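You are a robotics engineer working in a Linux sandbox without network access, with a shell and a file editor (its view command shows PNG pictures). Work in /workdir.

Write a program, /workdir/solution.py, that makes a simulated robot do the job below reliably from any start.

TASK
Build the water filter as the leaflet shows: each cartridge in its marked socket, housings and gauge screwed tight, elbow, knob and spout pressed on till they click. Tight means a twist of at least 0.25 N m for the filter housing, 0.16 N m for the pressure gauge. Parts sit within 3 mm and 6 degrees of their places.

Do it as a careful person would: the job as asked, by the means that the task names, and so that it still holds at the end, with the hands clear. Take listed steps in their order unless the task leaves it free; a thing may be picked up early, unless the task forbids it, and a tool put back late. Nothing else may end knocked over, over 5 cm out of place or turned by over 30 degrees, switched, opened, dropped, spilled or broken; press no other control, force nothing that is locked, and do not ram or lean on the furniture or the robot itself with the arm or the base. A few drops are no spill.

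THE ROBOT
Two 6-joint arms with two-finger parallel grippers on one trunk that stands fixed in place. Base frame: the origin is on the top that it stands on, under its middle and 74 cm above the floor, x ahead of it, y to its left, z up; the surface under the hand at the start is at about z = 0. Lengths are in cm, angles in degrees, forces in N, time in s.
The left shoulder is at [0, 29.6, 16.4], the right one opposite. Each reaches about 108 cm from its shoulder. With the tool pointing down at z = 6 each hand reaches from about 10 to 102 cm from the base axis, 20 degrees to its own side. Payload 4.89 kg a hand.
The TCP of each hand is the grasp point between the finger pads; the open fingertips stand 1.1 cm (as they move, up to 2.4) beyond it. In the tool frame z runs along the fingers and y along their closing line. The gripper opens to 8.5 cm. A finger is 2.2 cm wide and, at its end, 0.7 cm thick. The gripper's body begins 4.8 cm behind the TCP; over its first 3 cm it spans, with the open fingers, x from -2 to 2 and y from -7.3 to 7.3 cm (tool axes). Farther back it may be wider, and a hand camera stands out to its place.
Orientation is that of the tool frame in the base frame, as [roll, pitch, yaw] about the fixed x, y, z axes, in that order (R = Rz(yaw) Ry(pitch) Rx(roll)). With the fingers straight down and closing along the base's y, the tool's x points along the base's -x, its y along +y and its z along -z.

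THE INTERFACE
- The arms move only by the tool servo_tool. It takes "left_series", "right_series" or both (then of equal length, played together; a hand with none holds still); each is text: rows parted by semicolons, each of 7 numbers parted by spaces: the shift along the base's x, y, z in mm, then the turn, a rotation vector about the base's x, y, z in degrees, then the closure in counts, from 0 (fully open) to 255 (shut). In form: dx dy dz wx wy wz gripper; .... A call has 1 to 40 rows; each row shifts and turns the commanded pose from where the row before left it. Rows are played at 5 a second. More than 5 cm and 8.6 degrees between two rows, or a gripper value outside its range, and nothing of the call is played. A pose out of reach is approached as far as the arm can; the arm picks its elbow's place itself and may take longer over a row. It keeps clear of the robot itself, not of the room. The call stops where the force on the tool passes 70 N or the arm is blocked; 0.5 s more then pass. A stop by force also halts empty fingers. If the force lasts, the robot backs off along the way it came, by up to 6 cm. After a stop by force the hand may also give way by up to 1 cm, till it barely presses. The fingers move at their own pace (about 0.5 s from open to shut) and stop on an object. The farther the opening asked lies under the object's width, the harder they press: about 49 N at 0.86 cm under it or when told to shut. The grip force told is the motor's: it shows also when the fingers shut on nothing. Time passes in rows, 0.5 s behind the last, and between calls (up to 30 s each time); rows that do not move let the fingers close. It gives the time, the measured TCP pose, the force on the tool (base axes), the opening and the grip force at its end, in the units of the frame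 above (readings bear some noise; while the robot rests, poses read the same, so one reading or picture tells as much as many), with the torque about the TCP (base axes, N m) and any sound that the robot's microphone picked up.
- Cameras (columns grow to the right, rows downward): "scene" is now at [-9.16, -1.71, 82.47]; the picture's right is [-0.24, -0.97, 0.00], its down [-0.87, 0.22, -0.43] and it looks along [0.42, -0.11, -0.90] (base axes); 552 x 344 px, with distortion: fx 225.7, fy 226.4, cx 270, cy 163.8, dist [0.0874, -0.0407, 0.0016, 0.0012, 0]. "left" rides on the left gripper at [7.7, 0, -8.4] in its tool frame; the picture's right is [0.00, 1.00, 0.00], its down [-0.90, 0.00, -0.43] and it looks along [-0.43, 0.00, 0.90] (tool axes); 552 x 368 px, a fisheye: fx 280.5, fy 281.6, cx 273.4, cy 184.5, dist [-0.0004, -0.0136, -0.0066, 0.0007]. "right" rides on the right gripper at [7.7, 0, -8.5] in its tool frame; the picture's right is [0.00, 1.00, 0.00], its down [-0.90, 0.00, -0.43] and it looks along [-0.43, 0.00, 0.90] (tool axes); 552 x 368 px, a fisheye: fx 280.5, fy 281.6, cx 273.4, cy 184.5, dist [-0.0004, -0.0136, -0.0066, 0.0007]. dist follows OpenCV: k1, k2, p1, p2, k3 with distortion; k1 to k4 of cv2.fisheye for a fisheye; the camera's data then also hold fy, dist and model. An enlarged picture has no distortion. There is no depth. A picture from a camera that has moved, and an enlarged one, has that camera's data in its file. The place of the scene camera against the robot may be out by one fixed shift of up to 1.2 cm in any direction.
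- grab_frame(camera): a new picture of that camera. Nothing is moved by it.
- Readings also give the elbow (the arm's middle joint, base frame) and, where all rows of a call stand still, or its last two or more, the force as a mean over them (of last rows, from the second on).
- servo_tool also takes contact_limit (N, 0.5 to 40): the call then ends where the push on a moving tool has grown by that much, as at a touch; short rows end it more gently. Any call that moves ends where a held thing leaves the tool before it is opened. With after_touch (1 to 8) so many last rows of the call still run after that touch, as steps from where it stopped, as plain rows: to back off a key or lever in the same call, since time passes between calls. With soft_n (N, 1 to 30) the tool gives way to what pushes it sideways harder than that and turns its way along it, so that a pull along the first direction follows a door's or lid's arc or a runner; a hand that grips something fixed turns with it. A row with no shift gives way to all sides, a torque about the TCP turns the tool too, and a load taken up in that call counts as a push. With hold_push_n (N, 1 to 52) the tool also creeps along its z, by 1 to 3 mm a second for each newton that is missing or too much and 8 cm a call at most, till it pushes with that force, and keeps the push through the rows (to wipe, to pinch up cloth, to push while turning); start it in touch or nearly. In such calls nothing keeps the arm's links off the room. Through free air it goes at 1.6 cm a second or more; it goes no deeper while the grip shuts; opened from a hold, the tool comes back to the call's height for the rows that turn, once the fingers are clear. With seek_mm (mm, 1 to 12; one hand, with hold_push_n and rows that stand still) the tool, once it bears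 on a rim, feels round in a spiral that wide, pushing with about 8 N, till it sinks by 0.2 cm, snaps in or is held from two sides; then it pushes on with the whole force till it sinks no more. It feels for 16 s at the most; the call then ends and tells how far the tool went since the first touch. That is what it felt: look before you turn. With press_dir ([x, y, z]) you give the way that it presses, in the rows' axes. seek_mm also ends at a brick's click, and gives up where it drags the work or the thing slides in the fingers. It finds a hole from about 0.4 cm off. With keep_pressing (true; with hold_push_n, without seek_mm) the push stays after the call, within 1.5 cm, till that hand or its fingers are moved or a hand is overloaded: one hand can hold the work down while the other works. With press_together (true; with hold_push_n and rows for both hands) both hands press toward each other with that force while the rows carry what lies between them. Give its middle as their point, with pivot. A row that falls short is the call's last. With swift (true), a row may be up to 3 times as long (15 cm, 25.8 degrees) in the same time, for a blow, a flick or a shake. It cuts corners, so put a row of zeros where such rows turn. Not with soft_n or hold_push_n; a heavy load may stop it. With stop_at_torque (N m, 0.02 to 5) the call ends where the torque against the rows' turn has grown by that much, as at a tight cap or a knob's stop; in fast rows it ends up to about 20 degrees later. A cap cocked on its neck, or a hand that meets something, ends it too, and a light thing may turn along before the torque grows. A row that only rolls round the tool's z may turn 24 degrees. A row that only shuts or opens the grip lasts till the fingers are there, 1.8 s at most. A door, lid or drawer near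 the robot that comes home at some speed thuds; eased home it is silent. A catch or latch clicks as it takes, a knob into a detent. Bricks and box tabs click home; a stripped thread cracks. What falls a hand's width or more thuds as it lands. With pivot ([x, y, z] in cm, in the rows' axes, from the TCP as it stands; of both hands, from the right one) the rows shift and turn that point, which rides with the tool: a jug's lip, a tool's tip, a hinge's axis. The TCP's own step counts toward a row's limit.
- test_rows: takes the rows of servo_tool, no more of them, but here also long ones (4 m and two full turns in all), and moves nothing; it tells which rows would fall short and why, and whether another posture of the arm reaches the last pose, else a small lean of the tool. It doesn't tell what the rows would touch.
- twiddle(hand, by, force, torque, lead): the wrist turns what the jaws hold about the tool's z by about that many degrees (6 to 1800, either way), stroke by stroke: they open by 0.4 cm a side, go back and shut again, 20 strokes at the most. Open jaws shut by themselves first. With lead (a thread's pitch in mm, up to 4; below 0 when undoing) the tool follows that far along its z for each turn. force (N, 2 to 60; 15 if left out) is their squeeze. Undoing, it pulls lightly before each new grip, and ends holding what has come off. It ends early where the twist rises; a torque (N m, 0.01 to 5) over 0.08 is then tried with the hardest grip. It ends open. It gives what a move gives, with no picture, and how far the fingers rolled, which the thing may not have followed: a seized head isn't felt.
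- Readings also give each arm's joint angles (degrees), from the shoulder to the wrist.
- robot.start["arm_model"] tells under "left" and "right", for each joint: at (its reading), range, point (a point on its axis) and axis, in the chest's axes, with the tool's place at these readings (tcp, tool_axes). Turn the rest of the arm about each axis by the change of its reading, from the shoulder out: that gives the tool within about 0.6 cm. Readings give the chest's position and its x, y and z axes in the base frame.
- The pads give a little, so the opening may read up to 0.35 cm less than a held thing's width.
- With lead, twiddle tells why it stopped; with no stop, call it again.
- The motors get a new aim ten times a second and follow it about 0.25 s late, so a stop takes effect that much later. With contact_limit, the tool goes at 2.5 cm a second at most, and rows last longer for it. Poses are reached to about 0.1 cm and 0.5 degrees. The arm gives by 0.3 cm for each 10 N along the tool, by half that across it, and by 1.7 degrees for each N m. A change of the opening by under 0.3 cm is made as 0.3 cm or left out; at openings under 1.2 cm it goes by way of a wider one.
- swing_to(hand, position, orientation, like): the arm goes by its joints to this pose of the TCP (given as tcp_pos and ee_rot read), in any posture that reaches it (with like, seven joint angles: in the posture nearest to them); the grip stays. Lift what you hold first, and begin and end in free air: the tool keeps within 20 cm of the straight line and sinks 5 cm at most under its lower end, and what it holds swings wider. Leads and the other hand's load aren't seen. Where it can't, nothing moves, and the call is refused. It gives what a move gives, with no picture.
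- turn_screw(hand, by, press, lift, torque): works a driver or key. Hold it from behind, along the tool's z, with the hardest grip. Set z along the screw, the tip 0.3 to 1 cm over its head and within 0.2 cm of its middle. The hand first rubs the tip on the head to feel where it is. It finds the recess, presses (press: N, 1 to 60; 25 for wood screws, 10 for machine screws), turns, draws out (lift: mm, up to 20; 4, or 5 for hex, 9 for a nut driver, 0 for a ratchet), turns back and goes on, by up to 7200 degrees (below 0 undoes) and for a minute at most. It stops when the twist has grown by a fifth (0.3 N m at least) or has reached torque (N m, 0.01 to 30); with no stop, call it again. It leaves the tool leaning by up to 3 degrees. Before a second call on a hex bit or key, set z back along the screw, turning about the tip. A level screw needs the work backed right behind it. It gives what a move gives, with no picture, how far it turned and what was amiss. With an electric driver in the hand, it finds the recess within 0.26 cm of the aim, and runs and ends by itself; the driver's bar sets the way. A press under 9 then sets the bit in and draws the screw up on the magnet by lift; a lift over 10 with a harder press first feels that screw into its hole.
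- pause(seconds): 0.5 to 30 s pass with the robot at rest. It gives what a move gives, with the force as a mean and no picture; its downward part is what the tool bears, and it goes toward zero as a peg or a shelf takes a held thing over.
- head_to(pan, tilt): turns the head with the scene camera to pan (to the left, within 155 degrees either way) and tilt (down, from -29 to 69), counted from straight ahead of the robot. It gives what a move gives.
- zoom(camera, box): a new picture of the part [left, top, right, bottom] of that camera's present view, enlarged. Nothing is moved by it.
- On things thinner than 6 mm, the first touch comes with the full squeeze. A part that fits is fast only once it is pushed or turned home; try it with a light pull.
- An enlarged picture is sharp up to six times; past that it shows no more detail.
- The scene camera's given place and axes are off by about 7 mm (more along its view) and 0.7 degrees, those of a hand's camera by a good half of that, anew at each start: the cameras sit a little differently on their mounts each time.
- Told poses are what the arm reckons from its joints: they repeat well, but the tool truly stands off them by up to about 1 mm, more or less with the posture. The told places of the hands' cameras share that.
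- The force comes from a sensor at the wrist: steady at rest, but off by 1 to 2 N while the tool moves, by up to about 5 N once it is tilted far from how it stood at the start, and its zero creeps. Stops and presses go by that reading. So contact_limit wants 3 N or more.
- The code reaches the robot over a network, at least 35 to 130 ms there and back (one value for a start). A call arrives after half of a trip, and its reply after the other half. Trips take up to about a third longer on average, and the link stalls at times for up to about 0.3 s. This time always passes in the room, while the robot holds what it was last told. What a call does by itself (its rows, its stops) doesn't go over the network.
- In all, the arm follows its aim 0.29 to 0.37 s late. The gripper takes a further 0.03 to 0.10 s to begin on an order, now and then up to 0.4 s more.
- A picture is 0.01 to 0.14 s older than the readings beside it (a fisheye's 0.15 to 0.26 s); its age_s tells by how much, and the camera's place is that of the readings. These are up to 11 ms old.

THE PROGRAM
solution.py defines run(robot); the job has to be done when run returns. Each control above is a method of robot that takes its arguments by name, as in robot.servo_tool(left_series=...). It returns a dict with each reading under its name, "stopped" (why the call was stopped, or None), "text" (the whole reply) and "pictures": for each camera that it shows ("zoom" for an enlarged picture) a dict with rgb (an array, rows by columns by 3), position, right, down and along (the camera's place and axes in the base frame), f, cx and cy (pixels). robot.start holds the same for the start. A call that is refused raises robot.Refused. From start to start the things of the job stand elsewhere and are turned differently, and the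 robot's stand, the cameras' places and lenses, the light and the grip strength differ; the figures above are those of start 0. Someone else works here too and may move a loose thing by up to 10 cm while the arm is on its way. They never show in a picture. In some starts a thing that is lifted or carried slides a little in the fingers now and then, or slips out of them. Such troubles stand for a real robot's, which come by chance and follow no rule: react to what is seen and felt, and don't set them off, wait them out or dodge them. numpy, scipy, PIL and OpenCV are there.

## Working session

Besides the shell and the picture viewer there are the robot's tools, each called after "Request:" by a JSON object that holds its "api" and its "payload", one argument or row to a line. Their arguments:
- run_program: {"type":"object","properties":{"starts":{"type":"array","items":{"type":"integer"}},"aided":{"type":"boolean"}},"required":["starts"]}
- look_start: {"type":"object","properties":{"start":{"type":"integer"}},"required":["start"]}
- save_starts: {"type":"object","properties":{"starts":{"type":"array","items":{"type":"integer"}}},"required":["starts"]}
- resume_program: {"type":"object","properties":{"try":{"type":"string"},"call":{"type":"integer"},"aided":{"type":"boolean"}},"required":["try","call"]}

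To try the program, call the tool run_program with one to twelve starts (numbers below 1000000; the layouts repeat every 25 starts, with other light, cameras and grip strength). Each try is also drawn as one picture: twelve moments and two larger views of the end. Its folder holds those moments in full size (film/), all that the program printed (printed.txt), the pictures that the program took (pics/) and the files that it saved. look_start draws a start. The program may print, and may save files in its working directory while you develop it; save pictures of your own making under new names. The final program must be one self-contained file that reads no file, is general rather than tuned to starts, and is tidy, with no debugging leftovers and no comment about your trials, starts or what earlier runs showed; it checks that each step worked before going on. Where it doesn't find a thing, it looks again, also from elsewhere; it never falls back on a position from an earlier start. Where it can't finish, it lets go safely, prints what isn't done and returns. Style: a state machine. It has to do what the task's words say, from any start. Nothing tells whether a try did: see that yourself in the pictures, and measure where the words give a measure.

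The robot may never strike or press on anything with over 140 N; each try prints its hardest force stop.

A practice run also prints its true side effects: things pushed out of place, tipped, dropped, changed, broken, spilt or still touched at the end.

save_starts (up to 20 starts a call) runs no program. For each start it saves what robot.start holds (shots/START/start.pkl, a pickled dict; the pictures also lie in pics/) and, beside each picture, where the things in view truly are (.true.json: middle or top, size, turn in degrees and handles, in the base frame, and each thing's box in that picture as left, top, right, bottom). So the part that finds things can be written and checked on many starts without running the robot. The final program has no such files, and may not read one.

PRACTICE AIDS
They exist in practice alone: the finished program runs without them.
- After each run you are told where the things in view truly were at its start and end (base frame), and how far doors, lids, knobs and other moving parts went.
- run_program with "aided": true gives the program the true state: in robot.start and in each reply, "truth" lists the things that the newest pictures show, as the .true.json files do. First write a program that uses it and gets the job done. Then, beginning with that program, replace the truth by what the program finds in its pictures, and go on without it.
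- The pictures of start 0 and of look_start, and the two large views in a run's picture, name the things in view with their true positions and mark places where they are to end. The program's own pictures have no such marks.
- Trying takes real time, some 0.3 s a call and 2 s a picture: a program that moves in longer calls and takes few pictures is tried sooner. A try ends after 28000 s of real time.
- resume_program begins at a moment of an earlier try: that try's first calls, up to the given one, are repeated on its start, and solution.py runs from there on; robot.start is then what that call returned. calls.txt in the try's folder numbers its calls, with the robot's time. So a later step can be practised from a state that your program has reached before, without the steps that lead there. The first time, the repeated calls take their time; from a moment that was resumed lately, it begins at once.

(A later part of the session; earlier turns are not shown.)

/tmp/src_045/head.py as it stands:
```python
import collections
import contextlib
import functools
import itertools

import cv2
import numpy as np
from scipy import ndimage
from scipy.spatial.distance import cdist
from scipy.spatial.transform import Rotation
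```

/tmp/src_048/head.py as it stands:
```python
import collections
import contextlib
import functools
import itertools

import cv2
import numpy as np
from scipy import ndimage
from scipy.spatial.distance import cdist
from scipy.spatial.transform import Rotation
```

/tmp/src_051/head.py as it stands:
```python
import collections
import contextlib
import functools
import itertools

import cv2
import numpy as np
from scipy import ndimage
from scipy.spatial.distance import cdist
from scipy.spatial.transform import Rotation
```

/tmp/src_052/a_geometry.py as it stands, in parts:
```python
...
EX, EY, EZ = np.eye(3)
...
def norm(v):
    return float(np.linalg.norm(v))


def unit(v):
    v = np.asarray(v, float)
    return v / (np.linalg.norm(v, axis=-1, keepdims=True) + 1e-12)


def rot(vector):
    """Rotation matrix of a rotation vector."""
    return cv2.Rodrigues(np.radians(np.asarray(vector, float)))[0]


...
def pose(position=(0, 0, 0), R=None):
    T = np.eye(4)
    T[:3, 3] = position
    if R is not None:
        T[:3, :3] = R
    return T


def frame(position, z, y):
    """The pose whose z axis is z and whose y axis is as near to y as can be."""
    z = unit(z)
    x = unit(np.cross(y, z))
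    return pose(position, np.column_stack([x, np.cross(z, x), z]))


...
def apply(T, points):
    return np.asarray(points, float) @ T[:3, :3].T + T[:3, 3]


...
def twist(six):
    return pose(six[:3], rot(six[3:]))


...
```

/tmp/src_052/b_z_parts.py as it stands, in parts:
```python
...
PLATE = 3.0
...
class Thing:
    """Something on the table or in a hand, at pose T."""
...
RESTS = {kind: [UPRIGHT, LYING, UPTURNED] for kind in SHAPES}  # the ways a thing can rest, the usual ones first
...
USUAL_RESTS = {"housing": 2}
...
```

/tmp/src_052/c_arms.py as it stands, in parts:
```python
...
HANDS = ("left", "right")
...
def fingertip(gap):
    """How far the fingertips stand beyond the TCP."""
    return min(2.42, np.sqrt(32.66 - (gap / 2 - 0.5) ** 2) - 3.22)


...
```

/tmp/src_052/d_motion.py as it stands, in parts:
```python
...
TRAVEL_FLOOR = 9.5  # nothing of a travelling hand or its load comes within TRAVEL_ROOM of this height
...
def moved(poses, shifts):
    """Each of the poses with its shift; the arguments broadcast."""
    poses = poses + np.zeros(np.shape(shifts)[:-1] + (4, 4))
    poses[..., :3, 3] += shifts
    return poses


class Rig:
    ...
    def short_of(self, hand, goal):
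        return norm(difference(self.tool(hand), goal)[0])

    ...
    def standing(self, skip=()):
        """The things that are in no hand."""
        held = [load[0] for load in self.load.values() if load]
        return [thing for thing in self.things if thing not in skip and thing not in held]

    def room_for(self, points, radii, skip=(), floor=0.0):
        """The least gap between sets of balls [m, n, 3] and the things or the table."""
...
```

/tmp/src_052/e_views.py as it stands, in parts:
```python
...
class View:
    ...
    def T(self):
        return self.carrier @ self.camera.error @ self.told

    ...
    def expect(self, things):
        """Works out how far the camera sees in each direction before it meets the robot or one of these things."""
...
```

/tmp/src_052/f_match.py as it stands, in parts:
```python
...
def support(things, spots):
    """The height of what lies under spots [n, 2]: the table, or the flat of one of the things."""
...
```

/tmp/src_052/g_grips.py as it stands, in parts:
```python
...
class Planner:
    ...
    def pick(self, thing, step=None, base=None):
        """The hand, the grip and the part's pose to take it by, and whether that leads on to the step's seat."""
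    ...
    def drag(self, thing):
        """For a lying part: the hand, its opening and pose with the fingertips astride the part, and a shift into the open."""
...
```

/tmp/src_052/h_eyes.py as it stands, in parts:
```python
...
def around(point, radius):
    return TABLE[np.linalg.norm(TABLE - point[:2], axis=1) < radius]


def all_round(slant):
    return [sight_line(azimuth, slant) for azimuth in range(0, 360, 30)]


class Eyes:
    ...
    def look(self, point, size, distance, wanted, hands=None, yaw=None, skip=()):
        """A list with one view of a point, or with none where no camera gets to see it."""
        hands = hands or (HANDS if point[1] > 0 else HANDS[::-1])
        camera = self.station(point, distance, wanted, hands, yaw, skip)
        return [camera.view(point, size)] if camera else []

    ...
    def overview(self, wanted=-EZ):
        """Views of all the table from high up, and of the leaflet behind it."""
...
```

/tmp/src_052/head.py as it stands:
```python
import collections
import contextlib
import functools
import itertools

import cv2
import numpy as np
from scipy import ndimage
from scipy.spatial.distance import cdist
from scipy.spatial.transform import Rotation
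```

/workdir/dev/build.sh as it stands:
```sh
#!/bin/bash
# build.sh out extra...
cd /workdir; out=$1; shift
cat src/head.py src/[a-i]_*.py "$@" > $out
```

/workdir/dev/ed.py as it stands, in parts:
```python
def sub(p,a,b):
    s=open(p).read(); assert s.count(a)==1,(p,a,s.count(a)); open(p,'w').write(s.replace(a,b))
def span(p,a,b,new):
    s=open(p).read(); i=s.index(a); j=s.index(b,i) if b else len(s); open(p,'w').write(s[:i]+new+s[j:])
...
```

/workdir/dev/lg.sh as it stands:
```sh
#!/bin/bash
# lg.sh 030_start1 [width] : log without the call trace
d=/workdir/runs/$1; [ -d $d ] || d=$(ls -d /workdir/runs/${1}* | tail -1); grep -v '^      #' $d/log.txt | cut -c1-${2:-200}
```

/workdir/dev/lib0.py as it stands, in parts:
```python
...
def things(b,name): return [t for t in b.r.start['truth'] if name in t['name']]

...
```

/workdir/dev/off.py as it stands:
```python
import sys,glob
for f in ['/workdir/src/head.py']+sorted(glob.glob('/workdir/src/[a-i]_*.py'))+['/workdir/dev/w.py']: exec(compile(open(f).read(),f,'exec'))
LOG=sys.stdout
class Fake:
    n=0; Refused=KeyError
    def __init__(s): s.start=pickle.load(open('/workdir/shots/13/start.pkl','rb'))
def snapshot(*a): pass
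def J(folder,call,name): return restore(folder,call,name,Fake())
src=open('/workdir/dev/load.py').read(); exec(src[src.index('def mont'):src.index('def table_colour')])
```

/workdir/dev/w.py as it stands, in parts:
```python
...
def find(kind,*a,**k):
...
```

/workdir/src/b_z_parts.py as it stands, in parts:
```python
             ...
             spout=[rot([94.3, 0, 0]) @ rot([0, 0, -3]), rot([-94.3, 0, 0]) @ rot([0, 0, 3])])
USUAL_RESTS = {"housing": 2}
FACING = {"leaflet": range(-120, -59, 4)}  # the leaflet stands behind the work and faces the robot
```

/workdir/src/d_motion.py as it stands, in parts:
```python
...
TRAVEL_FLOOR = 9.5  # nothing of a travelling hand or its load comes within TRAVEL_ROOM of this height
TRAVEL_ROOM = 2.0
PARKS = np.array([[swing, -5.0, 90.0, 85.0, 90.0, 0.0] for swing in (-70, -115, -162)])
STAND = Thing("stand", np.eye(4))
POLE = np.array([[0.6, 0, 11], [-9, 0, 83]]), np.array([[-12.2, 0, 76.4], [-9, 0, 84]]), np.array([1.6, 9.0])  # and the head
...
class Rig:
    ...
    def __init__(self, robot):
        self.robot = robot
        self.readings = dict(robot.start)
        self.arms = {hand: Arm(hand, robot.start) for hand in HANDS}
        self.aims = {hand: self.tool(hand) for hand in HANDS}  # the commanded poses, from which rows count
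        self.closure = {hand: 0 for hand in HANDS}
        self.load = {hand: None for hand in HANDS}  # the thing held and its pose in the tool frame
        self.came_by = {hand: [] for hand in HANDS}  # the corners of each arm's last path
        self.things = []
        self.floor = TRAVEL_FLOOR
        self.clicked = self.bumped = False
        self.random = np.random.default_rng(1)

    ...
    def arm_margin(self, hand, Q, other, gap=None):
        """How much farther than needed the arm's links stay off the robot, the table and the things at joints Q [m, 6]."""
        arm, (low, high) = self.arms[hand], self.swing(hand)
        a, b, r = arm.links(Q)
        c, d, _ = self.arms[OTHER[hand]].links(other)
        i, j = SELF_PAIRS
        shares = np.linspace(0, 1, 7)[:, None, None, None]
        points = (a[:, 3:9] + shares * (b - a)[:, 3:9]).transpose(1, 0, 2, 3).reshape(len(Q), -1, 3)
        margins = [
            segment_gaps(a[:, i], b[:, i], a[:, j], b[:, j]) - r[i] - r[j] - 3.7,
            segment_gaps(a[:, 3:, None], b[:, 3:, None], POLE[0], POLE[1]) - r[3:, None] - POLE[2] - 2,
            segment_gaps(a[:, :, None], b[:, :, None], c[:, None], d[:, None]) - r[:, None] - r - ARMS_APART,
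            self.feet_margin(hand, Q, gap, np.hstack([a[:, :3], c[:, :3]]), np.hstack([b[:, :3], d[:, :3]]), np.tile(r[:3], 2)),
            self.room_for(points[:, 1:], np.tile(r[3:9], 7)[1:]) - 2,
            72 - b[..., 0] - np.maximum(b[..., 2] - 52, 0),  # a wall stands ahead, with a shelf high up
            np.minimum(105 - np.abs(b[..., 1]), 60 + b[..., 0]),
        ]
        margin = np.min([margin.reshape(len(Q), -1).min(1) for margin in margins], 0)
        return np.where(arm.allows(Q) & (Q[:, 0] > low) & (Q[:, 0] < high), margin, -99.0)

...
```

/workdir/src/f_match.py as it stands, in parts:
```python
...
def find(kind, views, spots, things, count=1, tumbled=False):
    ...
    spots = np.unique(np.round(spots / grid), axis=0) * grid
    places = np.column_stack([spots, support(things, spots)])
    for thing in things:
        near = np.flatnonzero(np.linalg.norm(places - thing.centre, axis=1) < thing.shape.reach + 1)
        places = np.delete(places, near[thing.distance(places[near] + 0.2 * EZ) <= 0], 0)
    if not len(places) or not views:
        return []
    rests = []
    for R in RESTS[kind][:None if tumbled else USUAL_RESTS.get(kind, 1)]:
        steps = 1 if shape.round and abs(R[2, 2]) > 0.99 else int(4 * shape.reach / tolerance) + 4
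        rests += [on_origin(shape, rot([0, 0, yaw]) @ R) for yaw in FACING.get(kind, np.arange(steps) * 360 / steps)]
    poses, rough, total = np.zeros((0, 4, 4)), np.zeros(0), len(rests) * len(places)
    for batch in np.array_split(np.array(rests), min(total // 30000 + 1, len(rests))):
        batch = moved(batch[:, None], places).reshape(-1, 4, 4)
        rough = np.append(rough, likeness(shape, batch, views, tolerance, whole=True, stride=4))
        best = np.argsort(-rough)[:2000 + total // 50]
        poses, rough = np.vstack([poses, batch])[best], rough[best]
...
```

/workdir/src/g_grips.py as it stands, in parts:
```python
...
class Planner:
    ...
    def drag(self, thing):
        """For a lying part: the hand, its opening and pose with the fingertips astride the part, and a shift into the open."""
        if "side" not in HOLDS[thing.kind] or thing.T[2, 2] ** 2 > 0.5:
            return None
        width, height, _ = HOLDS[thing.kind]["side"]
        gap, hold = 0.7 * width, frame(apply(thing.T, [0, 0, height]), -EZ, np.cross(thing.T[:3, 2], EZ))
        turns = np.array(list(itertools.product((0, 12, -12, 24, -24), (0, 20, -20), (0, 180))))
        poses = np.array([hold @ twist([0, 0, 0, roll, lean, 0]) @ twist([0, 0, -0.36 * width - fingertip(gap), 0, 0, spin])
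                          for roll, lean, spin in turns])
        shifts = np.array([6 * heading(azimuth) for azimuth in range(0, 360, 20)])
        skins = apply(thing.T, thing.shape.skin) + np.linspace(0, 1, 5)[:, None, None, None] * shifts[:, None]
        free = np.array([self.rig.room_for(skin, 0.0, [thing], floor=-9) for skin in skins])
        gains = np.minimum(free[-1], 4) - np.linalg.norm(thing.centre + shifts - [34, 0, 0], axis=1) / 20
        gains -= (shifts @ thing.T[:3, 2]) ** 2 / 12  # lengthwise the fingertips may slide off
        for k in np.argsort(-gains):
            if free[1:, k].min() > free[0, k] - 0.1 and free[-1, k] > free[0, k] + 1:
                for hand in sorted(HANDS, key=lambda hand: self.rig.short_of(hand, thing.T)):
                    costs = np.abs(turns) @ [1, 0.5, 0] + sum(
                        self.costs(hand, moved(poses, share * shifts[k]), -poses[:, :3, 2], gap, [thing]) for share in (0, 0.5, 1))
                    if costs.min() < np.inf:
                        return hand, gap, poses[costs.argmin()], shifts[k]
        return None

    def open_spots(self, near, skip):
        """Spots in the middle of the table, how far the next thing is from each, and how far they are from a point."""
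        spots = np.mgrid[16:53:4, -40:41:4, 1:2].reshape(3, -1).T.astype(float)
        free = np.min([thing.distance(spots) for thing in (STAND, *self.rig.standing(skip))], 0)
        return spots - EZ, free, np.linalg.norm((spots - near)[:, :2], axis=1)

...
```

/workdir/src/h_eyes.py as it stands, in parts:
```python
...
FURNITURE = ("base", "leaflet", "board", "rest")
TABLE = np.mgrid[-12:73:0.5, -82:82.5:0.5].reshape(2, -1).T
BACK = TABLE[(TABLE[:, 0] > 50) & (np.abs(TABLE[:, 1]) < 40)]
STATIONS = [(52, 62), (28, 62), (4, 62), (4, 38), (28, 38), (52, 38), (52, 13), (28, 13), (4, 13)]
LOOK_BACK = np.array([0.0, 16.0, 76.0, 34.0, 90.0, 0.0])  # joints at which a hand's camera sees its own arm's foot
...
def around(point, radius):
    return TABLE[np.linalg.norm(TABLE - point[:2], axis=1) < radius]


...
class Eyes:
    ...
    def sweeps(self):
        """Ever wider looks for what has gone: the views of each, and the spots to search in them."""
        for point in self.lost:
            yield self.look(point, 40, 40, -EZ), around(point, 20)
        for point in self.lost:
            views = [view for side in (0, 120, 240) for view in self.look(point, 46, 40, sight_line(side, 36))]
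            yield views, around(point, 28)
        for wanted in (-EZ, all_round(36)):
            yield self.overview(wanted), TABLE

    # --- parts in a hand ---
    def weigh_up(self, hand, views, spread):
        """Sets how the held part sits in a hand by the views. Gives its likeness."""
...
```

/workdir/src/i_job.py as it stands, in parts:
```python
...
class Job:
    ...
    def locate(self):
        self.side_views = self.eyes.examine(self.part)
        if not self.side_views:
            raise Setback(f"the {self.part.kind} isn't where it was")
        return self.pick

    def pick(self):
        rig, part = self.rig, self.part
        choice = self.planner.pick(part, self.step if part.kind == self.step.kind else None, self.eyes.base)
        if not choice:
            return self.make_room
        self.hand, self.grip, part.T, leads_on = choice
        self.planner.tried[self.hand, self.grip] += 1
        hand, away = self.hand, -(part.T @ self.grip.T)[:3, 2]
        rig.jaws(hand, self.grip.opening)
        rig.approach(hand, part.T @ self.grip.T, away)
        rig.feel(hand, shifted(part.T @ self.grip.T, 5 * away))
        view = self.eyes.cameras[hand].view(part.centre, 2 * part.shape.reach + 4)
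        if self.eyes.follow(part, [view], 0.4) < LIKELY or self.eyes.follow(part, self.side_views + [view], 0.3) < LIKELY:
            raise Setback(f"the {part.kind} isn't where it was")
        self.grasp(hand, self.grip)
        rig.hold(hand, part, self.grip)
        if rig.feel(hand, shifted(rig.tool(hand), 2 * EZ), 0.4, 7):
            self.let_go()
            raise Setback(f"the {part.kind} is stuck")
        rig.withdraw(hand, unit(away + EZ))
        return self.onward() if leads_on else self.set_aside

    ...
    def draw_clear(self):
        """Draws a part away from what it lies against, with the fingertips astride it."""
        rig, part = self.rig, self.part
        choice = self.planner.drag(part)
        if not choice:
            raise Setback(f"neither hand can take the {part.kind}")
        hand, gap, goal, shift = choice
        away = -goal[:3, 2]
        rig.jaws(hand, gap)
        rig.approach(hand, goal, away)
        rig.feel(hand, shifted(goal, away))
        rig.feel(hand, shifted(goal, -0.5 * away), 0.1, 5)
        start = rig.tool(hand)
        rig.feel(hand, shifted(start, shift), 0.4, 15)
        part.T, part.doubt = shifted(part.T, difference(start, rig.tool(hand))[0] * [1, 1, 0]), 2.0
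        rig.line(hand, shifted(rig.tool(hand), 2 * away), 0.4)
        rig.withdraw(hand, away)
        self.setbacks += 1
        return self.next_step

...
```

View /tmp/m.png

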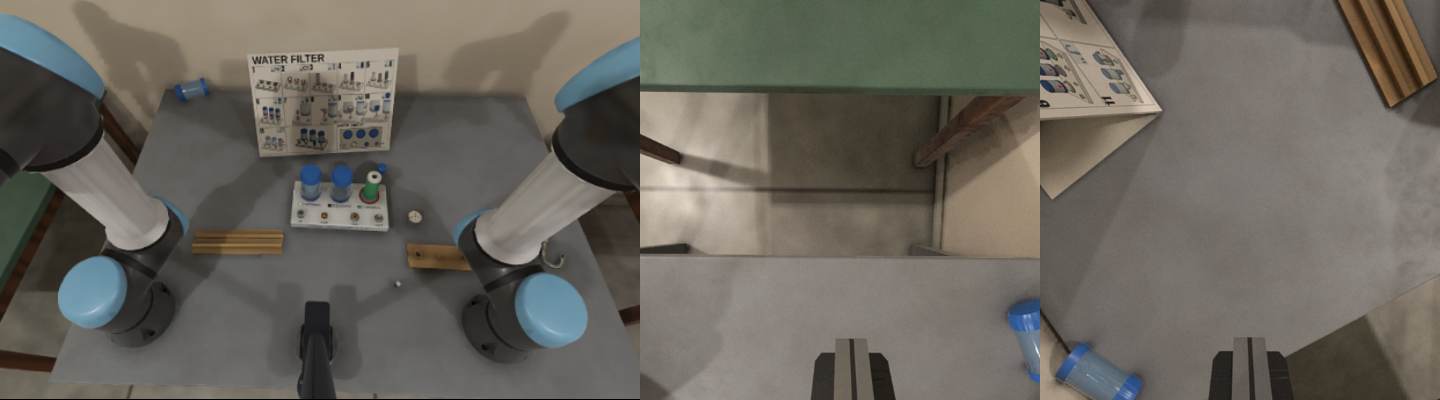

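```bash
cd /workdir && grep -n "def links" -B2 -A22 src/c_arms.py; grep -n "CAPS\|LINKS\|RADII" src/c_arms.py | head; grep -n "def hand_balls" -A22 src/*.py | cut -d- -f3- | cut -c1-170; sed -n 246,262p src/d_motion.py; grep -n "def approach" -A18 src/d_motion.py; cat dev/ed.py
```

```text
84-        return np.maximum(np.hypot(ahead, z) - 7.5, np.abs(side - 10.3) - 10.3).min(1) - thing.doubt
85-
86:    def links(self, q):
87-        """The arm as capsules from the foot out: both ends [..., n, 3] and the radii."""
88-        T, (shoulder, elbow, w1, w2, w3, side, upper, fore, link, z) = self.chain(q)
89-        root = self.root * self.mirror + 0 * shoulder
90-        inner = elbow - self.ELBOW_IN * side
91-
92-        def held(*point):
93-            return T[..., :3, :3] @ np.array(point, float) + T[..., :3, 3]
94-
95-        capsules = [
96-            (root - 16 * EZ, root - 10 * EZ, 7.0),
97-            (root - 10 * EZ, root + 2 * EZ, 6.0),
98-            (shoulder - 10 * side, shoulder + 2 * side, 6.0),
99-            (shoulder, shoulder + 40 * upper, 5.0),
100-            (inner + 2 * side, inner + 14 * side, 5.5),
101-            (inner + fore, inner + 39 * fore, 3.8),
102-            (w1 - 2 * side, w1 + 12 * side, 4.0),
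103-            (w2 - link, w2 + 11 * link, 4.0),
104-            (w3 - 2 * z, w3 + 6 * z, 4.0),
105-            (held(0, 0, -18), held(0, 0, -12), 4.0),
106-            (held(-3.8, 0, -10.3), held(8.0, 0, -10.1), 2.5),
107-            (held(0, -5.4, -8), held(0, 5.4, -8), 2.1),
108-            (held(0, -5.6, -4.5), held(0, 5.6, -4.5), 2.0),
src/c_arms.py:137:def hand_balls(gap):
    """The gripper at an opening as balls (x, y, z, radius) in the tool frame."""
    tip, half = fingertip(gap), gap / 2
    knuckle = np.array([half + 2.55, tip - 5.1])
    driver = np.array([np.interp(gap, [0, 3.5, 8.5], [5.6, 6.2, 6.3]), np.interp(gap, [0, 3.5, 8.5], [-6.4, -7.3, -8.9])])
    pad = [(0, 0), (0.7, 0)] + [(y, z) for z in (0.6, 1.2, 2.0, 2.8, 3.7) for y in (0, 1.35)]
    finger = [(x, half + y, tip - z, 0) for x in (-1.1, -0.4, 0.4, 1.1) for y, z in pad]
    for a, b, width in (([half + 0.9, tip - 3.9], knuckle, 0.75), (knuckle, driver, 0.75),
                        ([half + 0.8, tip - 4.1], [1.3, -7.9], 1.35)):
        finger += [(x, y, z, 0.7) for y, z in np.linspace(a, b, 5) for x in (-width, 0, width)]
    finger = np.array(finger)
    body = [(x, y, -6.1, 1.3) for x in (-0.7, 0.7) for y in (-1.5, 0, 1.5)]
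    body += [(0, y, z, 2.4) for y in (-2.5, 0, 2.5) for z in (-8.0, -10)]
    body += [(0, 0, z, 4.0) for z in (-12.5, -14.5, -16.5)]
    body += [(x, 0, z, 2.0) for x in (-4.2, 4.8, 7.3, 8.7) for z in (-9.6, -11)]
    return np.vstack([finger, finger * [1, -1, 1, 1], body])


@functools.lru_cache(maxsize=None)
def hand_shape(gap):
    """The gripper at an opening as boxes that hide what is behind them."""
    tip, shape = fingertip(gap), Shape().box([0, 0, -8.5], [2.1, 6.6, 3.4], "black")
    for side in (1, -1):
        if len(good):
            mine = self.balls(self.gap(hand) if gap is None else gap, load)
            T = self.arms[hand].tool(Q[good])
            points = mine[:, :3] @ T[:, :3, :3].transpose(0, 2, 1) + T[:, None, :3, 3]
            room[good] = self.room_for(points, mine[:, 3], (*skip, load and load[0]), floor)
            if load:
                room[good] = np.minimum(room[good], self.load_room(hand, Q[good], other[good], load))
            their_load = self.load[OTHER[hand]]
            theirs = self.balls(self.gap(OTHER[hand]), their_load if their_load and their_load[0] not in skip else None)
            for k, spots, their_tool in zip(good, points, self.arms[OTHER[hand]].tool(other[good])):
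                if norm(spots.mean(0) - their_tool[:3, 3]) < 32:
                    gaps = cdist(spots, apply(their_tool, theirs[:, :3])) - mine[:, 3:] - theirs[:, 3]
                    room[k] = min(room[k], gaps.min())
        return room

    # --- free paths ---
    def joint_path(self, hand, goal):
379:    def approach(self, hand, T, away):
380-        """Travels to the outer end of the lane that leads to a pose, with the other arm clear of all of it."""
381-        poses = self.lane(hand, T, away, self.aside(hand))
382-        self.make_way(hand, self.arms[hand].solve(poses), berth=8.0)
383-        self.travel(hand, poses[-1])
384-
385-    def withdraw(self, hand, away, least=0.0):
386-        """Leaves by a straight line, till the hand is free to travel."""
387-        start = shifted(self.tool(hand), least * away)
388-        self.make_way(hand, self.arms[hand].solve(self.lane(hand, start, away, self.aside(hand))), stay=True)
389-        self.line(hand, self.lane(hand, start, away, None)[-1], 1.5)
def sub(p,a,b):
    s=open(p).read(); assert s.count(a)==1,(p,a,s.count(a)); open(p,'w').write(s.replace(a,b))
def span(p,a,b,new):
    s=open(p).read(); i=s.index(a); j=s.index(b,i) if b else len(s); open(p,'w').write(s[:i]+new+s[j:])
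A,B,P,C,M,V,F,G,H,J=['/workdir/src/'+x for x in 'a_geometry.py b_shapes.py b_z_parts.py c_arms.py d_motion.py e_views.py f_match.py g_grips.py h_eyes.py i_job.py'.split()]
W='/workdir/dev/w.py'
```

```bash
cd /workdir && export OMP_NUM_THREADS=1 OPENBLAS_NUM_THREADS=1 && grep -n "TABLE" src/*.py | grep -v "^src/h_eyes" | cut -c1-150; cat > /tmp/e1.py <<'EOF'
exec(open('/workdir/dev/ed.py').read())
sub(P,'USUAL_RESTS = {"housing": 2}\n','USUAL_RESTS = {"housing": 2}\nPROPPED = {"gasket": [rot([tilt, 0, 0]) for tilt in (25, 50, 75)]}  # after a fall it may lean on something\n')
sub(F,'for R in RESTS[kind][:None if tumbled else USUAL_RESTS.get(kind, 1)]:','for R in RESTS[kind] + PROPPED.get(kind, []) if tumbled else RESTS[kind][:USUAL_RESTS.get(kind, 1)]:')
sub(M,'''            72 - b[..., 0] - np.maximum(b[..., 2] - 52, 0),  # a wall stands ahead, with a shelf high up
''','''            to_wall - np.maximum(b[..., 2] - 52, 0),  # it has a shelf high up
''')
sub(M,'''        margins = [
''','''        to_wall = np.maximum(WALL - b[..., 0], self.depth - np.maximum(a, b)[..., 0] - r)
        margins = [
''')
sub(M,'TRAVEL_ROOM = 2.0\n','TRAVEL_ROOM = 2.0\nWALL = 72.0  # a wall stands ahead; up to here the links are clear of it for certain\n')
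sub(M,'''        self.floor = TRAVEL_FLOOR
        self.clicked''','''        self.floor = TRAVEL_FLOOR
        self.depth = 0.0  # how far ahead parts were seen to lie, so that the wall is no nearer
        self.clicked''')
sub(H,'''TABLE = np.mgrid[-12:73:0.5, -82:82.5:0.5].reshape(2, -1).T
BACK = TABLE[(TABLE[:, 0] > 50) & (np.abs(TABLE[:, 1]) < 40)]
''','''WHOLE_TOP = np.mgrid[-12:83:0.5, -82:82.5:0.5].reshape(2, -1).T
TABLE, BY_THE_WALL = WHOLE_TOP[WHOLE_TOP[:, 0] < 73], WHOLE_TOP[WHOLE_TOP[:, 0] > 64]
BACK = TABLE[(TABLE[:, 0] > 50) & (np.abs(TABLE[:, 1]) < 40)]
''')
sub(H,'return TABLE[np.linalg.norm(TABLE - point[:2], axis=1) < radius]','return WHOLE_TOP[np.linalg.norm(WHOLE_TOP - point[:2], axis=1) < radius]')
sub(H,'''            yield self.overview(wanted), TABLE
''','''            yield self.overview(wanted), TABLE
        points = [np.array([74.0, y, 0.0]) for y in range(-60, 61, 24)]
        yield [view for point in points for view in self.look(point, 44, 44, all_round(36))], BY_THE_WALL
''')
sub(G,'''        turns = np.array(list(itertools.product((0, 12, -12, 24, -24), (0, 20, -20), (0, 180))))''','''        turns = np.array(list(itertools.product((0, 12, -12, 24, -24, 36, -36), (0, 20, -20), (0, 180))))''')
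sub(G,'''        free = np.array([self.rig.room_for(skin, 0.0, [thing], floor=-9) for skin in skins])
''','''        free = np.array([np.minimum(self.rig.room_for(skin, 0.0, [thing], floor=-9), WALL - skin[..., 0].max(1)) for skin in skins])
''')
sub(G,'''    def open_spots(self''','''    def topple(self, thing):
        """For a gasket on edge: the hand, its opening and pose with the fingertips behind its top, and a shift that tips it over."""
        if thing.kind != "gasket" or abs(thing.T[2, 2]) > 0.75:
            return None
        skin, across = apply(thing.T, thing.shape.skin), unit(thing.T[:3, 2] * [1, 1, 0])
        foot, top = (skin[np.argsort(side * skin[:, 2])[:6]].mean(0) for side in (1, -1))
        fallen = [apply(pose(foot + 3 * way + 0.3 * EZ), thing.shape.skin) for way in (across, -across)]
        way = across * (1, -1)[np.argmax(self.rig.room_for(np.array(fallen), 0.0, [thing], floor=-9))]
        shift = (4.5 + max((foot - top) @ way, 0)) * way
        turns = np.array(list(itertools.product((0, 15, -15, 30, -30), (0, 20, -20), (0, 180))))
        behind = frame(top - 1.6 * way - 0.4 * EZ, -EZ, way)
        poses = np.array([behind @ twist([0, 0, 0, roll, lean, 0]) @ twist([0, 0, -fingertip(0.0), 0, 0, spin]) for roll, lean, spin in turns])
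        return self.stroke(thing, 0.0, poses, np.abs(turns) @ [1, 0.5, 0], shift)

    def stroke(self, thing, gap, poses, costs, shift):
        """The hand, its opening, the best of the poses to shove a thing from, and the shift; None if neither hand can."""
        for hand in sorted(HANDS, key=lambda hand: self.rig.short_of(hand, thing.T)):
            total = costs + sum(self.costs(hand, moved(poses, share * shift), -poses[:, :3, 2], gap, [thing]) for share in (0, 0.5, 1))
            if total.min() < np.inf:
                return hand, gap, poses[total.argmin()], shift
        return None

    def open_spots(self''')
span(G,'''                for hand in sorted(HANDS, key=lambda hand: self.rig.short_of(hand, thing.T)):
                    costs = np.abs(turns)''','''        return None

    def topple''','''                choice = self.stroke(thing, gap, poses, np.abs(turns) @ [1, 0.5, 0], shifts[k])
                if choice:
                    return choice
''')
sub(J,'''        if not choice:
            return self.make_room
''','''        if not choice:
            return self.draw_clear if self.planner.topple(part) else self.make_room
''')
sub(J,'''"""Draws a part away from what it lies against, with the fingertips astride it."""
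        rig, part = self.rig, self.part
        choice = self.planner.drag(part)''','''"""Gets a part away from what it lies or leans against, with the fingertips."""
        rig, part = self.rig, self.part
        choice = self.planner.topple(part) or self.planner.drag(part)''')
sub(J,'''isn't where it was")
        return self.pick
''','''isn't where it was")
        self.rig.depth = max(self.rig.depth, apply(self.part.T, self.part.shape.skin)[:, 0].max())
        return self.pick
''')
EOF
python /tmp/e1.py && grep -n "def frame" -A8 src/a_geometry.py && sed -n 80,130p dev/w.py | cut -c1-220 && cat /tmp/one.py dev/mk.sh
```

```text
src/i_job.py:51:        found = eyes.discover("base", views, TABLE, 1, 0.1)
src/i_job.py:64:            found += eyes.discover(kind, views, TABLE, count, 0.1)
61:def frame(position, z, y):
62-    """The pose whose z axis is z and whose y axis is as near to y as can be."""
63-    z = unit(z)
64-    x = unit(np.cross(y, z))
65-    return pose(position, np.column_stack([x, np.cross(z, x), z]))
66-
67-
68-def inv(T):
69-    return pose(-T[:3, :3].T @ T[:3, 3], T[:3, :3].T)
    def g(s):
        snapshot(s,name); log('%s #%d t%.0f cpu%.0f %s'%(name.upper(),s.rig.robot.n,s.rig.readings['time'],time.process_time(),s.steps[0].kind if s.steps else ''))
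        try: return f(s)
        except BaseException as e:
            log('  !!',repr(e),[(x.name,x.lineno) for x in traceback.extract_tb(e.__traceback__) if x.name!='g']); print('  in',name,'#%d'%s.rig.robot.n)
            try: snapshot(s,'failed')
            except Exception: pass
            raise
    g.__name__=name; setattr(Job,name,g)
for k in STATES: logged(k)
def run(robot):
    global LOG
    LOG=open('log.txt','w')
    if RESUME:
        job=restore(*RESUME[:3],Counted(robot,RESUME[1])); first=getattr(job,RESUME[2]); job.check_shoulders=first; Job.__getstate__=lambda s:{k:v for k,v in s.__dict__.items() if k!='check_shoulders'}
    else: job=Job(Counted(robot))
    for o,k,v in ((job,'fast',False),(job.eyes,'lost',[]),(job.eyes,'refuted',[]),(job.eyes,'uncalibrated',[] if job.eyes.base else list(HANDS)),(job,'shifted',[]),(job.planner,'tried',collections.Counter()),(job.rig,'ca
    job.rig.__dict__.setdefault('clicked',False); job.rig.__dict__.setdefault('aims',{h:job.rig.tool(h) for h in HANDS})
    if job.eyes.base:
        for th in job.rig.things: u,_,vt=np.linalg.svd(th.T[:3,:3]); th.T=pose(th.T[:3,3],u@vt)
    if 'before' in globals(): before(job)
    job.run(); import resource; print('end #%d t%.0f cpu%.0f left %d mem %d'%(job.rig.robot.n,job.rig.readings['time'],time.process_time(),len(job.steps),resource.getrusage(0).ru_maxrss/1e3))
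def before(job):
    job.steps[:]=job.steps[:1]; Job.finish=lambda s:None
#!/bin/bash
# mk.sh [folder call state] [extra.py]
cd /workdir; dev/build.sh solution.py dev/w.py
if [ -n "$3" ]; then echo "RESUME=('$1',$2,'$3')" >> solution.py; shift 3; fi
[ -n "$1" ] && cat "$1" >> solution.py
python3 -m py_compile solution.py && echo built
```

```bash
cd /workdir && export OMP_NUM_THREADS=1 OPENBLAS_NUM_THREADS=1 && sed -i "s/job.rig.__dict__.setdefault('clicked',False);/job.rig.__dict__.setdefault('clicked',False); job.rig.__dict__.setdefault('depth',0.0);/" dev/w.py && cat > /tmp/t1.py <<'EOF'
exec(open('/workdir/dev/off.py').read())
job=J('051_start221',331,'give_up'); job.rig.depth=0.0; rig,eyes=job.rig,job.eyes
V=job.recent; print([v.call for v in V])
lost=np.array([34.89,-13.23,0])
for views,spots in ((V[:1],around(lost,20)),(V[1:4],around(lost,28)),(V[4:24],TABLE)):
    eyes.expect(views)
    on=support(rig.standing(),spots)==PLATE
    r=find('gasket',views,spots[~on],rig.standing(),1,True); print('   tilt',[round(np.degrees(np.arccos(abs(T[2,2])))) for s,T in r])
    if r[0][0]>.2 and norm(apply(r[0][1],[0,0,.25])-[39.1,-11.5,2.8])<1.5: th=Thing('gasket',r[0][1])
rig.things.append(th); print(th.T, job.planner.pick(th,job.step,eyes.base))
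c=job.planner.topple(th); print(c)
job=J('051_start222',795,'give_up'); job.rig.depth=0.0; rig,eyes=job.rig,job.eyes
V=[v for v in job.recent if v.call in (702,716,764)]; eyes.expect(V)
r=find('housing',V,BY_THE_WALL,rig.standing(),1,True); th=Thing('housing',r[0][1]); rig.things.append(th); print(th.T)
rig.depth=apply(th.T,th.shape.skin)[:,0].max(); print(rig.depth, job.planner.pick(th)); print(job.planner.drag(th))
EOF
time python /tmp/t1.py
```

```text
[228, 230, 232, 234, 237, 239, 241, 245, 248, 250, 252, 254, 256, 258, 261, 263, 265, 269, 273, 275, 277, 279, 281, 283, 286, 288, 290, 293, 296, 298, 300, 302, 304, 306, 309, 311, 313, 316, 319, 321, 323, 325, 327, 329, 331]
    find gasket ['0.49 [ 39.2 -11.4   2.4]', '0.43 [ 38.9 -11.6   5. ]', '0.34 [ 38.9 -11.4   3.8]', '0.32 [ 28.7 -33.4   2.8]'] 1s
   tilt [69, 70, 84, 80]
    find gasket ['0.41 [ 39.1 -11.4   2.7]', '0.30 [23.  10.8  3.7]', '0.28 [23.5 11.6  3.7]', '0.27 [23.9 10.1  4.7]'] 3s
   tilt [70, 40, 35, 40]
    find gasket ['0.49 [ 39.1 -11.3   2.7]', '0.37 [ 38.4 -10.7   5.9]', '0.27 [ 22.  -42.7   3.2]', '0.24 [ 21.9 -35.5   3.1]'] 28s
   tilt [69, 76, 84, 83]
    pick #0 left top lean 59 on True
[[ -0.13  -0.37   0.92  38.88]
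 [  0.98   0.06   0.16 -11.36]
 [ -0.11   0.93   0.36   2.59]
 [  0.     0.     0.     1.  ]] ('left', <__main__.Grip object at 0x7ff5ba63bb90>, array([[ -0.35,   0.18,   0.92,  38.88],
       [ -0.06,  -0.98,   0.16, -11.36],
       [  0.93,   0.  ,   0.36,   2.76],
       [  0.  ,   0.  ,   0.  ,   1.  ]]), np.True_)
('left', 0.0, array([[ -0.18,   0.98,   0.  ,  36.56],
       [  0.98,   0.18,   0.  , -11.88],
       [  0.  ,   0.  ,  -1.  ,   7.37],
       [  0.  ,   0.  ,   0.  ,   1.  ]]), array([6.43, 1.14, 0.  ]))
    find housing ['0.60 [80.2 46.8  2.8]', '0.55 [80.7 46.7  2.2]', '0.40 [80.8 45.9  2.6]', '0.30 [82.1 45.8  1.2]'] 2s
[[-0.91 -0.05 -0.42 82.45]
 [-0.42 -0.03  0.91 41.99]
 [-0.06  1.    0.01  2.81]
 [ 0.    0.    0.    1.  ]]
    pick #0 left top lean 45 on False
85.11400590268056 ('left', <__main__.Grip object at 0x7ff5ba6cebd0>, array([[ 0.  ,  0.91, -0.42, 82.45],
       [-0.01,  0.42,  0.91, 41.99],
       [ 1.  ,  0.  ,  0.01,  2.94],
       [ 0.  ,  0.  ,  0.  ,  1.  ]]), False)
('left', 4.0249999999999995, array([[-0.42,  0.83,  0.37, 78.95],
       [ 0.91,  0.38,  0.17, 45.33],
       [ 0.  ,  0.41, -0.91,  6.82],
       [ 0.  ,  0.  ,  0.  ,  1.  ]]), array([-5.64, -2.05,  0.  ]))
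real	0m37.320s
user	0m37.180s
sys	0m0.180s
```

```bash
cd /workdir && cat > /tmp/e2.py <<'EOF'
exec(open('/workdir/dev/ed.py').read())
sub(J,'''            return self.draw_clear if self.planner.topple(part) else self.make_room
''','''            return self.make_room
''')
sub(J,'''[:, 0].max())
        return self.pick
''','''[:, 0].max() - 1.0)
        return self.draw_clear if self.planner.topple(self.part) else self.pick
''')
EOF
python /tmp/e2.py && dev/mk.sh 051_start221 225 search /tmp/one.py
```

```text
built
```

Request:
{"api": "resume_program", "payload": {
  "try": "051_start221",
  "call": 225
}}

```text
start 221: the program ran to its end; ended at 662 s after 64 calls; force stops 0; side effects: none; picture: runs/053_start221/film.png
truly, at the start (base frame, cm): filter base middle [30.4, -5.7, 2.7], turned -79.0 degrees; rubber gasket middle [24.8, 31.3, 1.8], turned -97.0 degrees; sediment cartridge middle [46.8, 9.0, 5.0], turned 173.0 degrees; rubber gasket middle [23.8, 22.8, 1.8], turned -97.0 degrees; carbon cartridge middle [47.3, 33.8, 5.0], turned -91.0 degrees; rubber gasket middle [22.8, 14.4, 1.8], turned -97.0 degrees; mineral cartridge middle [37.2, 30.4, 5.0], turned 4.0 degrees; mesh strainer middle [42.0, -27.3, 1.3], turned 172.0 degrees; filter housing middle [49.5, -5.9, 2.9], turned 13.0 degrees; filter housing middle [48.4, -28.0, 2.9], turned 100.0 degrees; filter housing middle [41.6, -44.2, 2.9], turned -5.0 degrees; inlet elbow middle [16.5, -27.0, 0.9], turned 143.0 degrees; pressure gauge middle [10.9, -11.3, 1.5], turned -56.0 degrees; tap knob middle [26.9, -28.6, 2.4], turned -31.0 degrees; swan-neck spout middle [31.5, -56.9, 0.7], turned -34.0 degrees; water filter leaflet middle [67.8, -7.0, 13.3], turned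 -89.0 degrees
truly, at the end (base frame, cm): filter base middle [30.4, -5.7, 2.7], turned -79.0 degrees; rubber gasket middle [34.8, -13.4, 3.3], turned -110.0 degrees; sediment cartridge middle [46.8, 9.0, 5.0], turned 173.0 degrees; rubber gasket middle [33.1, -5.1, 3.3], turned 76.0 degrees; carbon cartridge middle [47.3, 33.8, 5.0], turned -91.0 degrees; rubber gasket middle [31.6, 3.1, 3.3], turned -135.0 degrees; mineral cartridge middle [37.2, 30.4, 5.0], turned 4.0 degrees; mesh strainer middle [42.0, -27.3, 1.3], turned 172.0 degrees; filter housing middle [48.9, -2.8, 2.9], turned 102.0 degrees; filter housing middle [48.4, -28.0, 2.9], turned 100.0 degrees; filter housing middle [41.6, -44.2, 2.9], turned -5.0 degrees; inlet elbow middle [16.5, -27.0, 0.9], turned 143.0 degrees; pressure gauge middle [10.9, -11.3, 1.5], turned -56.0 degrees; tap knob middle [26.9, -28.6, 2.4], turned -31.0 degrees; swan-neck spout middle [31.5, -56.9, 0.7], turned -34.0 degrees; water filter leaflet middle [67.8, -7.0, 13.3], turned -89.0 degrees
end #289 t662 cpu13 left 0 mem 252
```

```bash
cd /workdir && dev/lg.sh 053_start221 150 | head -30; grep -A9 "^DRAW_CLEAR" runs/053_start221/log.txt | cut -c1-200; dev/mk.sh 051_start222 698 search /tmp/one.py
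```

```text
SEARCH #225 t528 cpu1 gasket
    find gasket ['0.43 [ 39.  -11.3   3.4]', '0.39 [ 38.7 -11.7   5.2]', '0.36 [ 38.  -12.    7.6]', '0.36 [ 38.8 -13.1   3.9]'] 1s
    find gasket ['0.45 [ 38.7 -11.6   4.8]', '0.43 [ 39.1 -11.4   2.8]', '0.40 [ 38.7 -11.7   5.5]', '0.18 [30.7  0.3  5.6]'] 0s
    follow #230 gasket 0.45 views 1 at [ 39.31 -12.34   3.85] moved [ 0.5  -0.59 -0.98] [-0.7 15.6 27.6] 
    find gasket ['0.62 [ 39.1 -11.4   2.5]', '0.55 [ 38.9 -10.8   1.4]', '0.44 [ 39.4 -11.9   2.6]', '0.37 [ 40.3 -11.6   3.1]'] 0s
    follow #230 gasket 0.63 views 1 at [ 39.07 -11.34   2.48] moved [-0.02  0.03 -0.05] [ 0.1  0.2 -0.3] 
    follow #232 gasket 0.69 views 2 at [ 39.13 -11.43   2.72] moved [ 0.07 -0.09  0.24] [-0.   0.4 -0.2] 
NEXT_STEP #232 t551 cpu4 gasket
LOCATE #232 t551 cpu4 gasket
    follow #234 gasket 0.66 views 1 at [ 39.11 -11.35   2.75] moved [-0.03  0.08  0.02] [ 0.4 -1.9 -0.2] 
    follow #236 gasket 0.63 views 2 at [ 39.05 -11.36   2.72] moved [-0.06 -0.   -0.02] [-0.1  1.5 -0.4] 
DRAW_CLEAR #236 t556 cpu5 gasket
NEXT_STEP #243 t582 cpu6 gasket
LOCATE #243 t582 cpu6 gasket
    follow #245 gasket 0.24 views 1 at [ 45.45 -10.15   2.72] moved [0. 0. 0.] [0. 0. 0.] 
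    find gasket ['0.71 [ 42.  -10.4   0.2]', '0.32 [ 42.5 -10.8   2.9]', '0.31 [ 43.4 -10.6   2.2]', '0.30 [ 43.6 -10.    2.9]'] 0s
    follow #245 gasket 0.71 views 1 at [ 41.97 -10.32   0.25] moved [-0.08  0.09  0.06] [-2.4  0.8 -0.1] 
PICK #245 t584 cpu7 gasket
    pick #245 right top lean 0 on True
    follow #249 gasket 0.64 views 1 at [ 42.09 -10.37   0.25] moved [ 0.12 -0.05 -0.01] [0.2 0.2 0. ] 
    follow #249 gasket 0.73 views 2 at [ 42.07 -10.37   0.23] moved [-0.02  0.   -0.02] [-0.   0.3 -0. ] 
CARRY #255 t607 cpu8 gasket
AIM #257 t618 cpu9 gasket
    anchor #259 0.84 moved [ 0.01 -0.02 -0.  ] [ 0. -0.  0.] nudges ['[ 0.02  0.08 -0.  ]', '[ 0.   -0.03  0.05]'] 
    weigh_up #261 0.67 views 2 in-hand change [-0.04 -0.16 -0.14] [-1.4 -3.5  0. ] foot [ 35.   -13.12  12.61] 
    anchor #266 0.82 moved [ 0.04 -0.06 -0.  ] [ 0.  -0.  -0.4] nudges ['[0.01 0.03 0.02]', '[ 0.04 -0.09  0.07]'] 
    weigh_up #268 0.69 views 2 in-hand change [ 0.1   0.   -0.04] [-1.2  2.6 -0.1] foot [ 34.94 -13.34   5.47] 
INSERT #270 t629 cpu12 gasket
STRIP_DOWN #273 t634 cpu12 gasket
    lift_off #278 high 0.01
DRAW_CLEAR #236 t556 cpu5 gasket
      #237 r n1 [38.78, -5.82, 16.51] [159.7, 15.0, 24.5] F [0.3, -0.5, -0.4] T [0.08, 0.02, -0.03] g 0.0 42.4 
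      #238 r n40 [36.43, -11.82, 14.41] [-179.7, -0.1, 100.3] F [0.1, -0.5, 0.4] T [0.1, -0.01, -0.01] g 0.0 42.1 
      #239 r n12 contac=5.0 [36.46, -11.81, 8.37] [-179.7, -0.1, 100.4] F [0.1, 0.1, 0.3] T [0.0, -0.01, 0.0] g 0.0 41.9 
      #240 r n15 contac=5 [36.46, -11.82, 6.84] [-179.7, -0.1, 100.4] F [0.3, -0.5, 0.8] T [0.08, 0.03, 0.0] g 0.0 42.3 
      #241 r n17 contac=15 [42.86, -10.61, 6.78] [-179.6, -0.6, 100.4] F [-0.6, -0.4, 0.0] T [0.05, -0.11, 0.0] g 0.0 42.2 
      #242 r n5 [42.84, -10.65, 8.77] [-179.5, -1.1, 100.4] F [-0.2, -0.1, 0.3] T [0.02, -0.06, -0.01] g 0.0 42.4 
      #243 r n4 [42.88, -10.64, 14.74] [-179.4, -1.6, 100.4] F [0.3, -0.4, 0.1] T [0.06, 0.02, -0.01] g 0.0 42.2 
NEXT_STEP #243 t582 cpu6 gasket
LOCATE #243 t582 cpu6 gasket
built
```

Request:
{"api": "resume_program", "payload": {
  "try": "051_start222",
  "call": 698
}}

```text
start 222: the program ran to its end; ended at 1950 s after 193 calls; force stops 0; side effects: none; picture: runs/054_start222/film.png
truly, at the start (base frame, cm): filter base middle [36.2, -5.7, 2.7], turned -91.0 degrees; rubber gasket middle [24.7, 30.3, 1.8], turned -89.0 degrees; sediment cartridge middle [11.0, 0.8, 5.0], turned 79.0 degrees; rubber gasket middle [24.8, 21.8, 1.8], turned -89.0 degrees; carbon cartridge middle [39.3, 17.9, 5.0], turned 61.0 degrees; rubber gasket middle [24.9, 13.3, 1.8], turned -89.0 degrees; mineral cartridge middle [48.2, 3.4, 5.0], turned -73.0 degrees; mesh strainer middle [14.2, -19.9, 1.3], turned -102.0 degrees; filter housing middle [21.2, -6.5, 2.9], turned 15.0 degrees; filter housing middle [52.5, -37.6, 2.9], turned 144.0 degrees; filter housing middle [39.3, -42.4, 2.9], turned 64.0 degrees; pressure gauge middle [32.8, -26.4, 1.5], turned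 135.0 degrees; tap knob middle [49.7, -18.8, 1.4], turned -81.0 degrees; swan-neck spout middle [25.5, -61.3, 0.7], turned -110.0 degrees; water filter leaflet middle [65.4, -0.1, 13.3], turned -84.0 degrees
truly, at the end (base frame, cm): filter base middle [36.1, -5.7, 2.7], turned -91.0 degrees; rubber gasket middle [38.9, -14.2, 3.2], turned 57.0 degrees; sediment cartridge middle [39.2, 2.7, 8.0], turned -34.0 degrees; rubber gasket middle [39.0, -5.8, 3.2], turned -54.0 degrees; carbon cartridge middle [39.0, -5.8, 8.0], turned 46.0 degrees; rubber gasket middle [39.2, 2.8, 3.2], turned -93.0 degrees; mineral cartridge middle [38.9, -14.1, 8.0], turned 146.0 degrees; mesh strainer middle [14.2, -19.9, 1.3], turned -102.0 degrees; filter housing middle [39.1, 2.7, 8.8], turned 158.0 degrees; filter housing middle [38.8, -14.1, 8.8], turned 114.0 degrees; filter housing middle [38.9, -5.7, 8.8], turned 34.0 degrees; inlet elbow middle [16.8, -49.8, 0.9], turned 133.0 degrees; pressure gauge middle [32.8, -26.4, 1.5], turned 135.0 degrees; tap knob middle [49.7, -18.8, 1.4], turned -81.0 degrees; swan-neck spout middle [25.5, -61.3, 0.7], turned -110.0 degrees; water filter leaflet middle [65.4, -0.1, 13.3], turned -84.0 degrees
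end #891 t1950 cpu61 left 0 mem 341
```

```bash
cd /workdir && dev/lg.sh 054_start222 120 | grep -v "find\|follow\|anchor" | head -30; grep -m1 -A18 "^PICK\|^DRAW_CLEAR" runs/054_start222/log.txt | grep "#.* [lr] n" | cut -c1-170; dev/build.sh solution.py; python -m py_compile solution.py && cat src/head.py; awk 'length>135' solution.py | cut -c1-170; python -m pyflakes solution.py 2>&1 | head
```

```text
SEARCH #698 t1462 cpu2 housing
NEXT_STEP #811 t1771 cpu49 housing
LOCATE #811 t1771 cpu49 housing
PICK #815 t1778 cpu50 housing
    pick #815 left top lean 45 on True
CARRY #825 t1806 cpu52 housing
AIM #828 t1829 cpu59 housing
    weigh_up #830 0.75 views 1 in-hand change [-0.3  -0.15 -0.09] [ 1.  -1.4  1. ] foot [ 38.65 -14.26  14.35] 
    weigh_up #837 0.76 views 1 in-hand change [-0.01  0.03  0.  ] [-0.2  0.5 -0.2] foot [ 38.73 -14.28   5.53] 
INSERT #838 t1846 cpu60 housing
    push #840 9 N foot 4.31 (entered 4.42 home 3.47) click False
SCREW #844 t1855 cpu61 housing
    tighten #884 True
INSPECT #886 t1942 cpu61 housing
    lift_off #890 high 0.03
TICK_OFF #890 t1949 cpu61 housing
NEXT_STEP #891 t1950 cpu61 
      #816 l n1 [72.05, 60.55, 15.95] [179.9, -50.6, -59.8] F [-0.7, 0.2, 0.5] T [-0.03, -0.04, 0.05] g 7.35 0.2 
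      #817 l n28 [73.76, 60.62, 14.27] [-179.6, 45.4, 115.3] F [-0.8, 0.3, 0.9] T [0.01, -0.06, 0.07] g 7.35 0.1 
      #818 l n20 contac=5.0 [76.71, 54.3, 7.3] [-179.5, 45.3, 115.5] F [-0.7, 0.2, 0.9] T [0.01, -0.04, 0.05] g 7.35 0.0 
      #820 l n4 [77.19, 53.15, 6.07] [-179.5, 45.3, 115.5] F [-0.6, 0.3, 0.5] T [-0.04, -0.03, 0.05] g 7.35 0.1 
      #821 l n7 contac=4 [77.9, 51.63, 4.35] [-179.5, 45.3, 115.5] F [-0.6, -0.1, 0.8] T [0.02, -0.03, 0.05] g 7.35 0.0 
      #822 l n11 contac=3.5 [78.17, 50.99, 3.68] [-179.5, 45.3, 115.5] F [-0.7, -0.3, 0.8] T [0.05, -0.04, 0.09] g 7.35 0.0 
      #823 l n1 [78.27, 50.95, 3.73] [179.9, 45.3, 114.9] F [-1.4, 0.8, 0.8] T [0.0, -0.04, 0.01] g 5.6 50.2 
      #824 l n6 contac=7 [78.27, 50.9, 5.72] [179.8, 45.3, 115.0] F [-0.7, -0.5, -0.8] T [0.02, -0.07, 0.05] g 5.6 50.0 
      #825 l n8 [76.45, 54.77, 15.84] [179.9, 45.3, 115.0] F [0.1, 0.2, -1.2] T [-0.07, 0.0, -0.05] g 5.6 50.3 
      #826 r n29 [-1.12, -88.71, 37.94] [-179.8, 0.1, 64.9] F [0.7, -0.4, 0.4] T [0.08, 0.08, -0.01] g 7.35 0.0 
      #827 l n40 [55.0, 3.08, 43.41] [-164.0, 4.3, 107.8] F [0.0, -0.2, -0.2] T [0.09, 0.02, -0.03] g 5.6 49.9 
      #828 l n33 [38.61, -14.85, 24.41] [179.8, -45.0, 74.1] F [0.6, -1.2, -1.7] T [0.27, 0.06, 0.11] g 5.6 50.1 
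import collections
import contextlib
import functools
import itertools

import cv2
import numpy as np
from scipy import ndimage
from scipy.spatial.distance import cdist
from scipy.spatial.transform import Rotation
                        (1.75, 9.3, caps), (1.8, 9.3), (1.8, 9.87), (1.67, 10), (0.78, 10), (0.62, 9.85, "hole"), (0.62, 8), (0, 8)], caps)
        poses = np.array([behind @ twist([0, 0, 0, roll, lean, 0]) @ twist([0, 0, -fingertip(0.0), 0, 0, spin]) for roll, lean, spin in turns])
python3.13: No module named pyflakes
```

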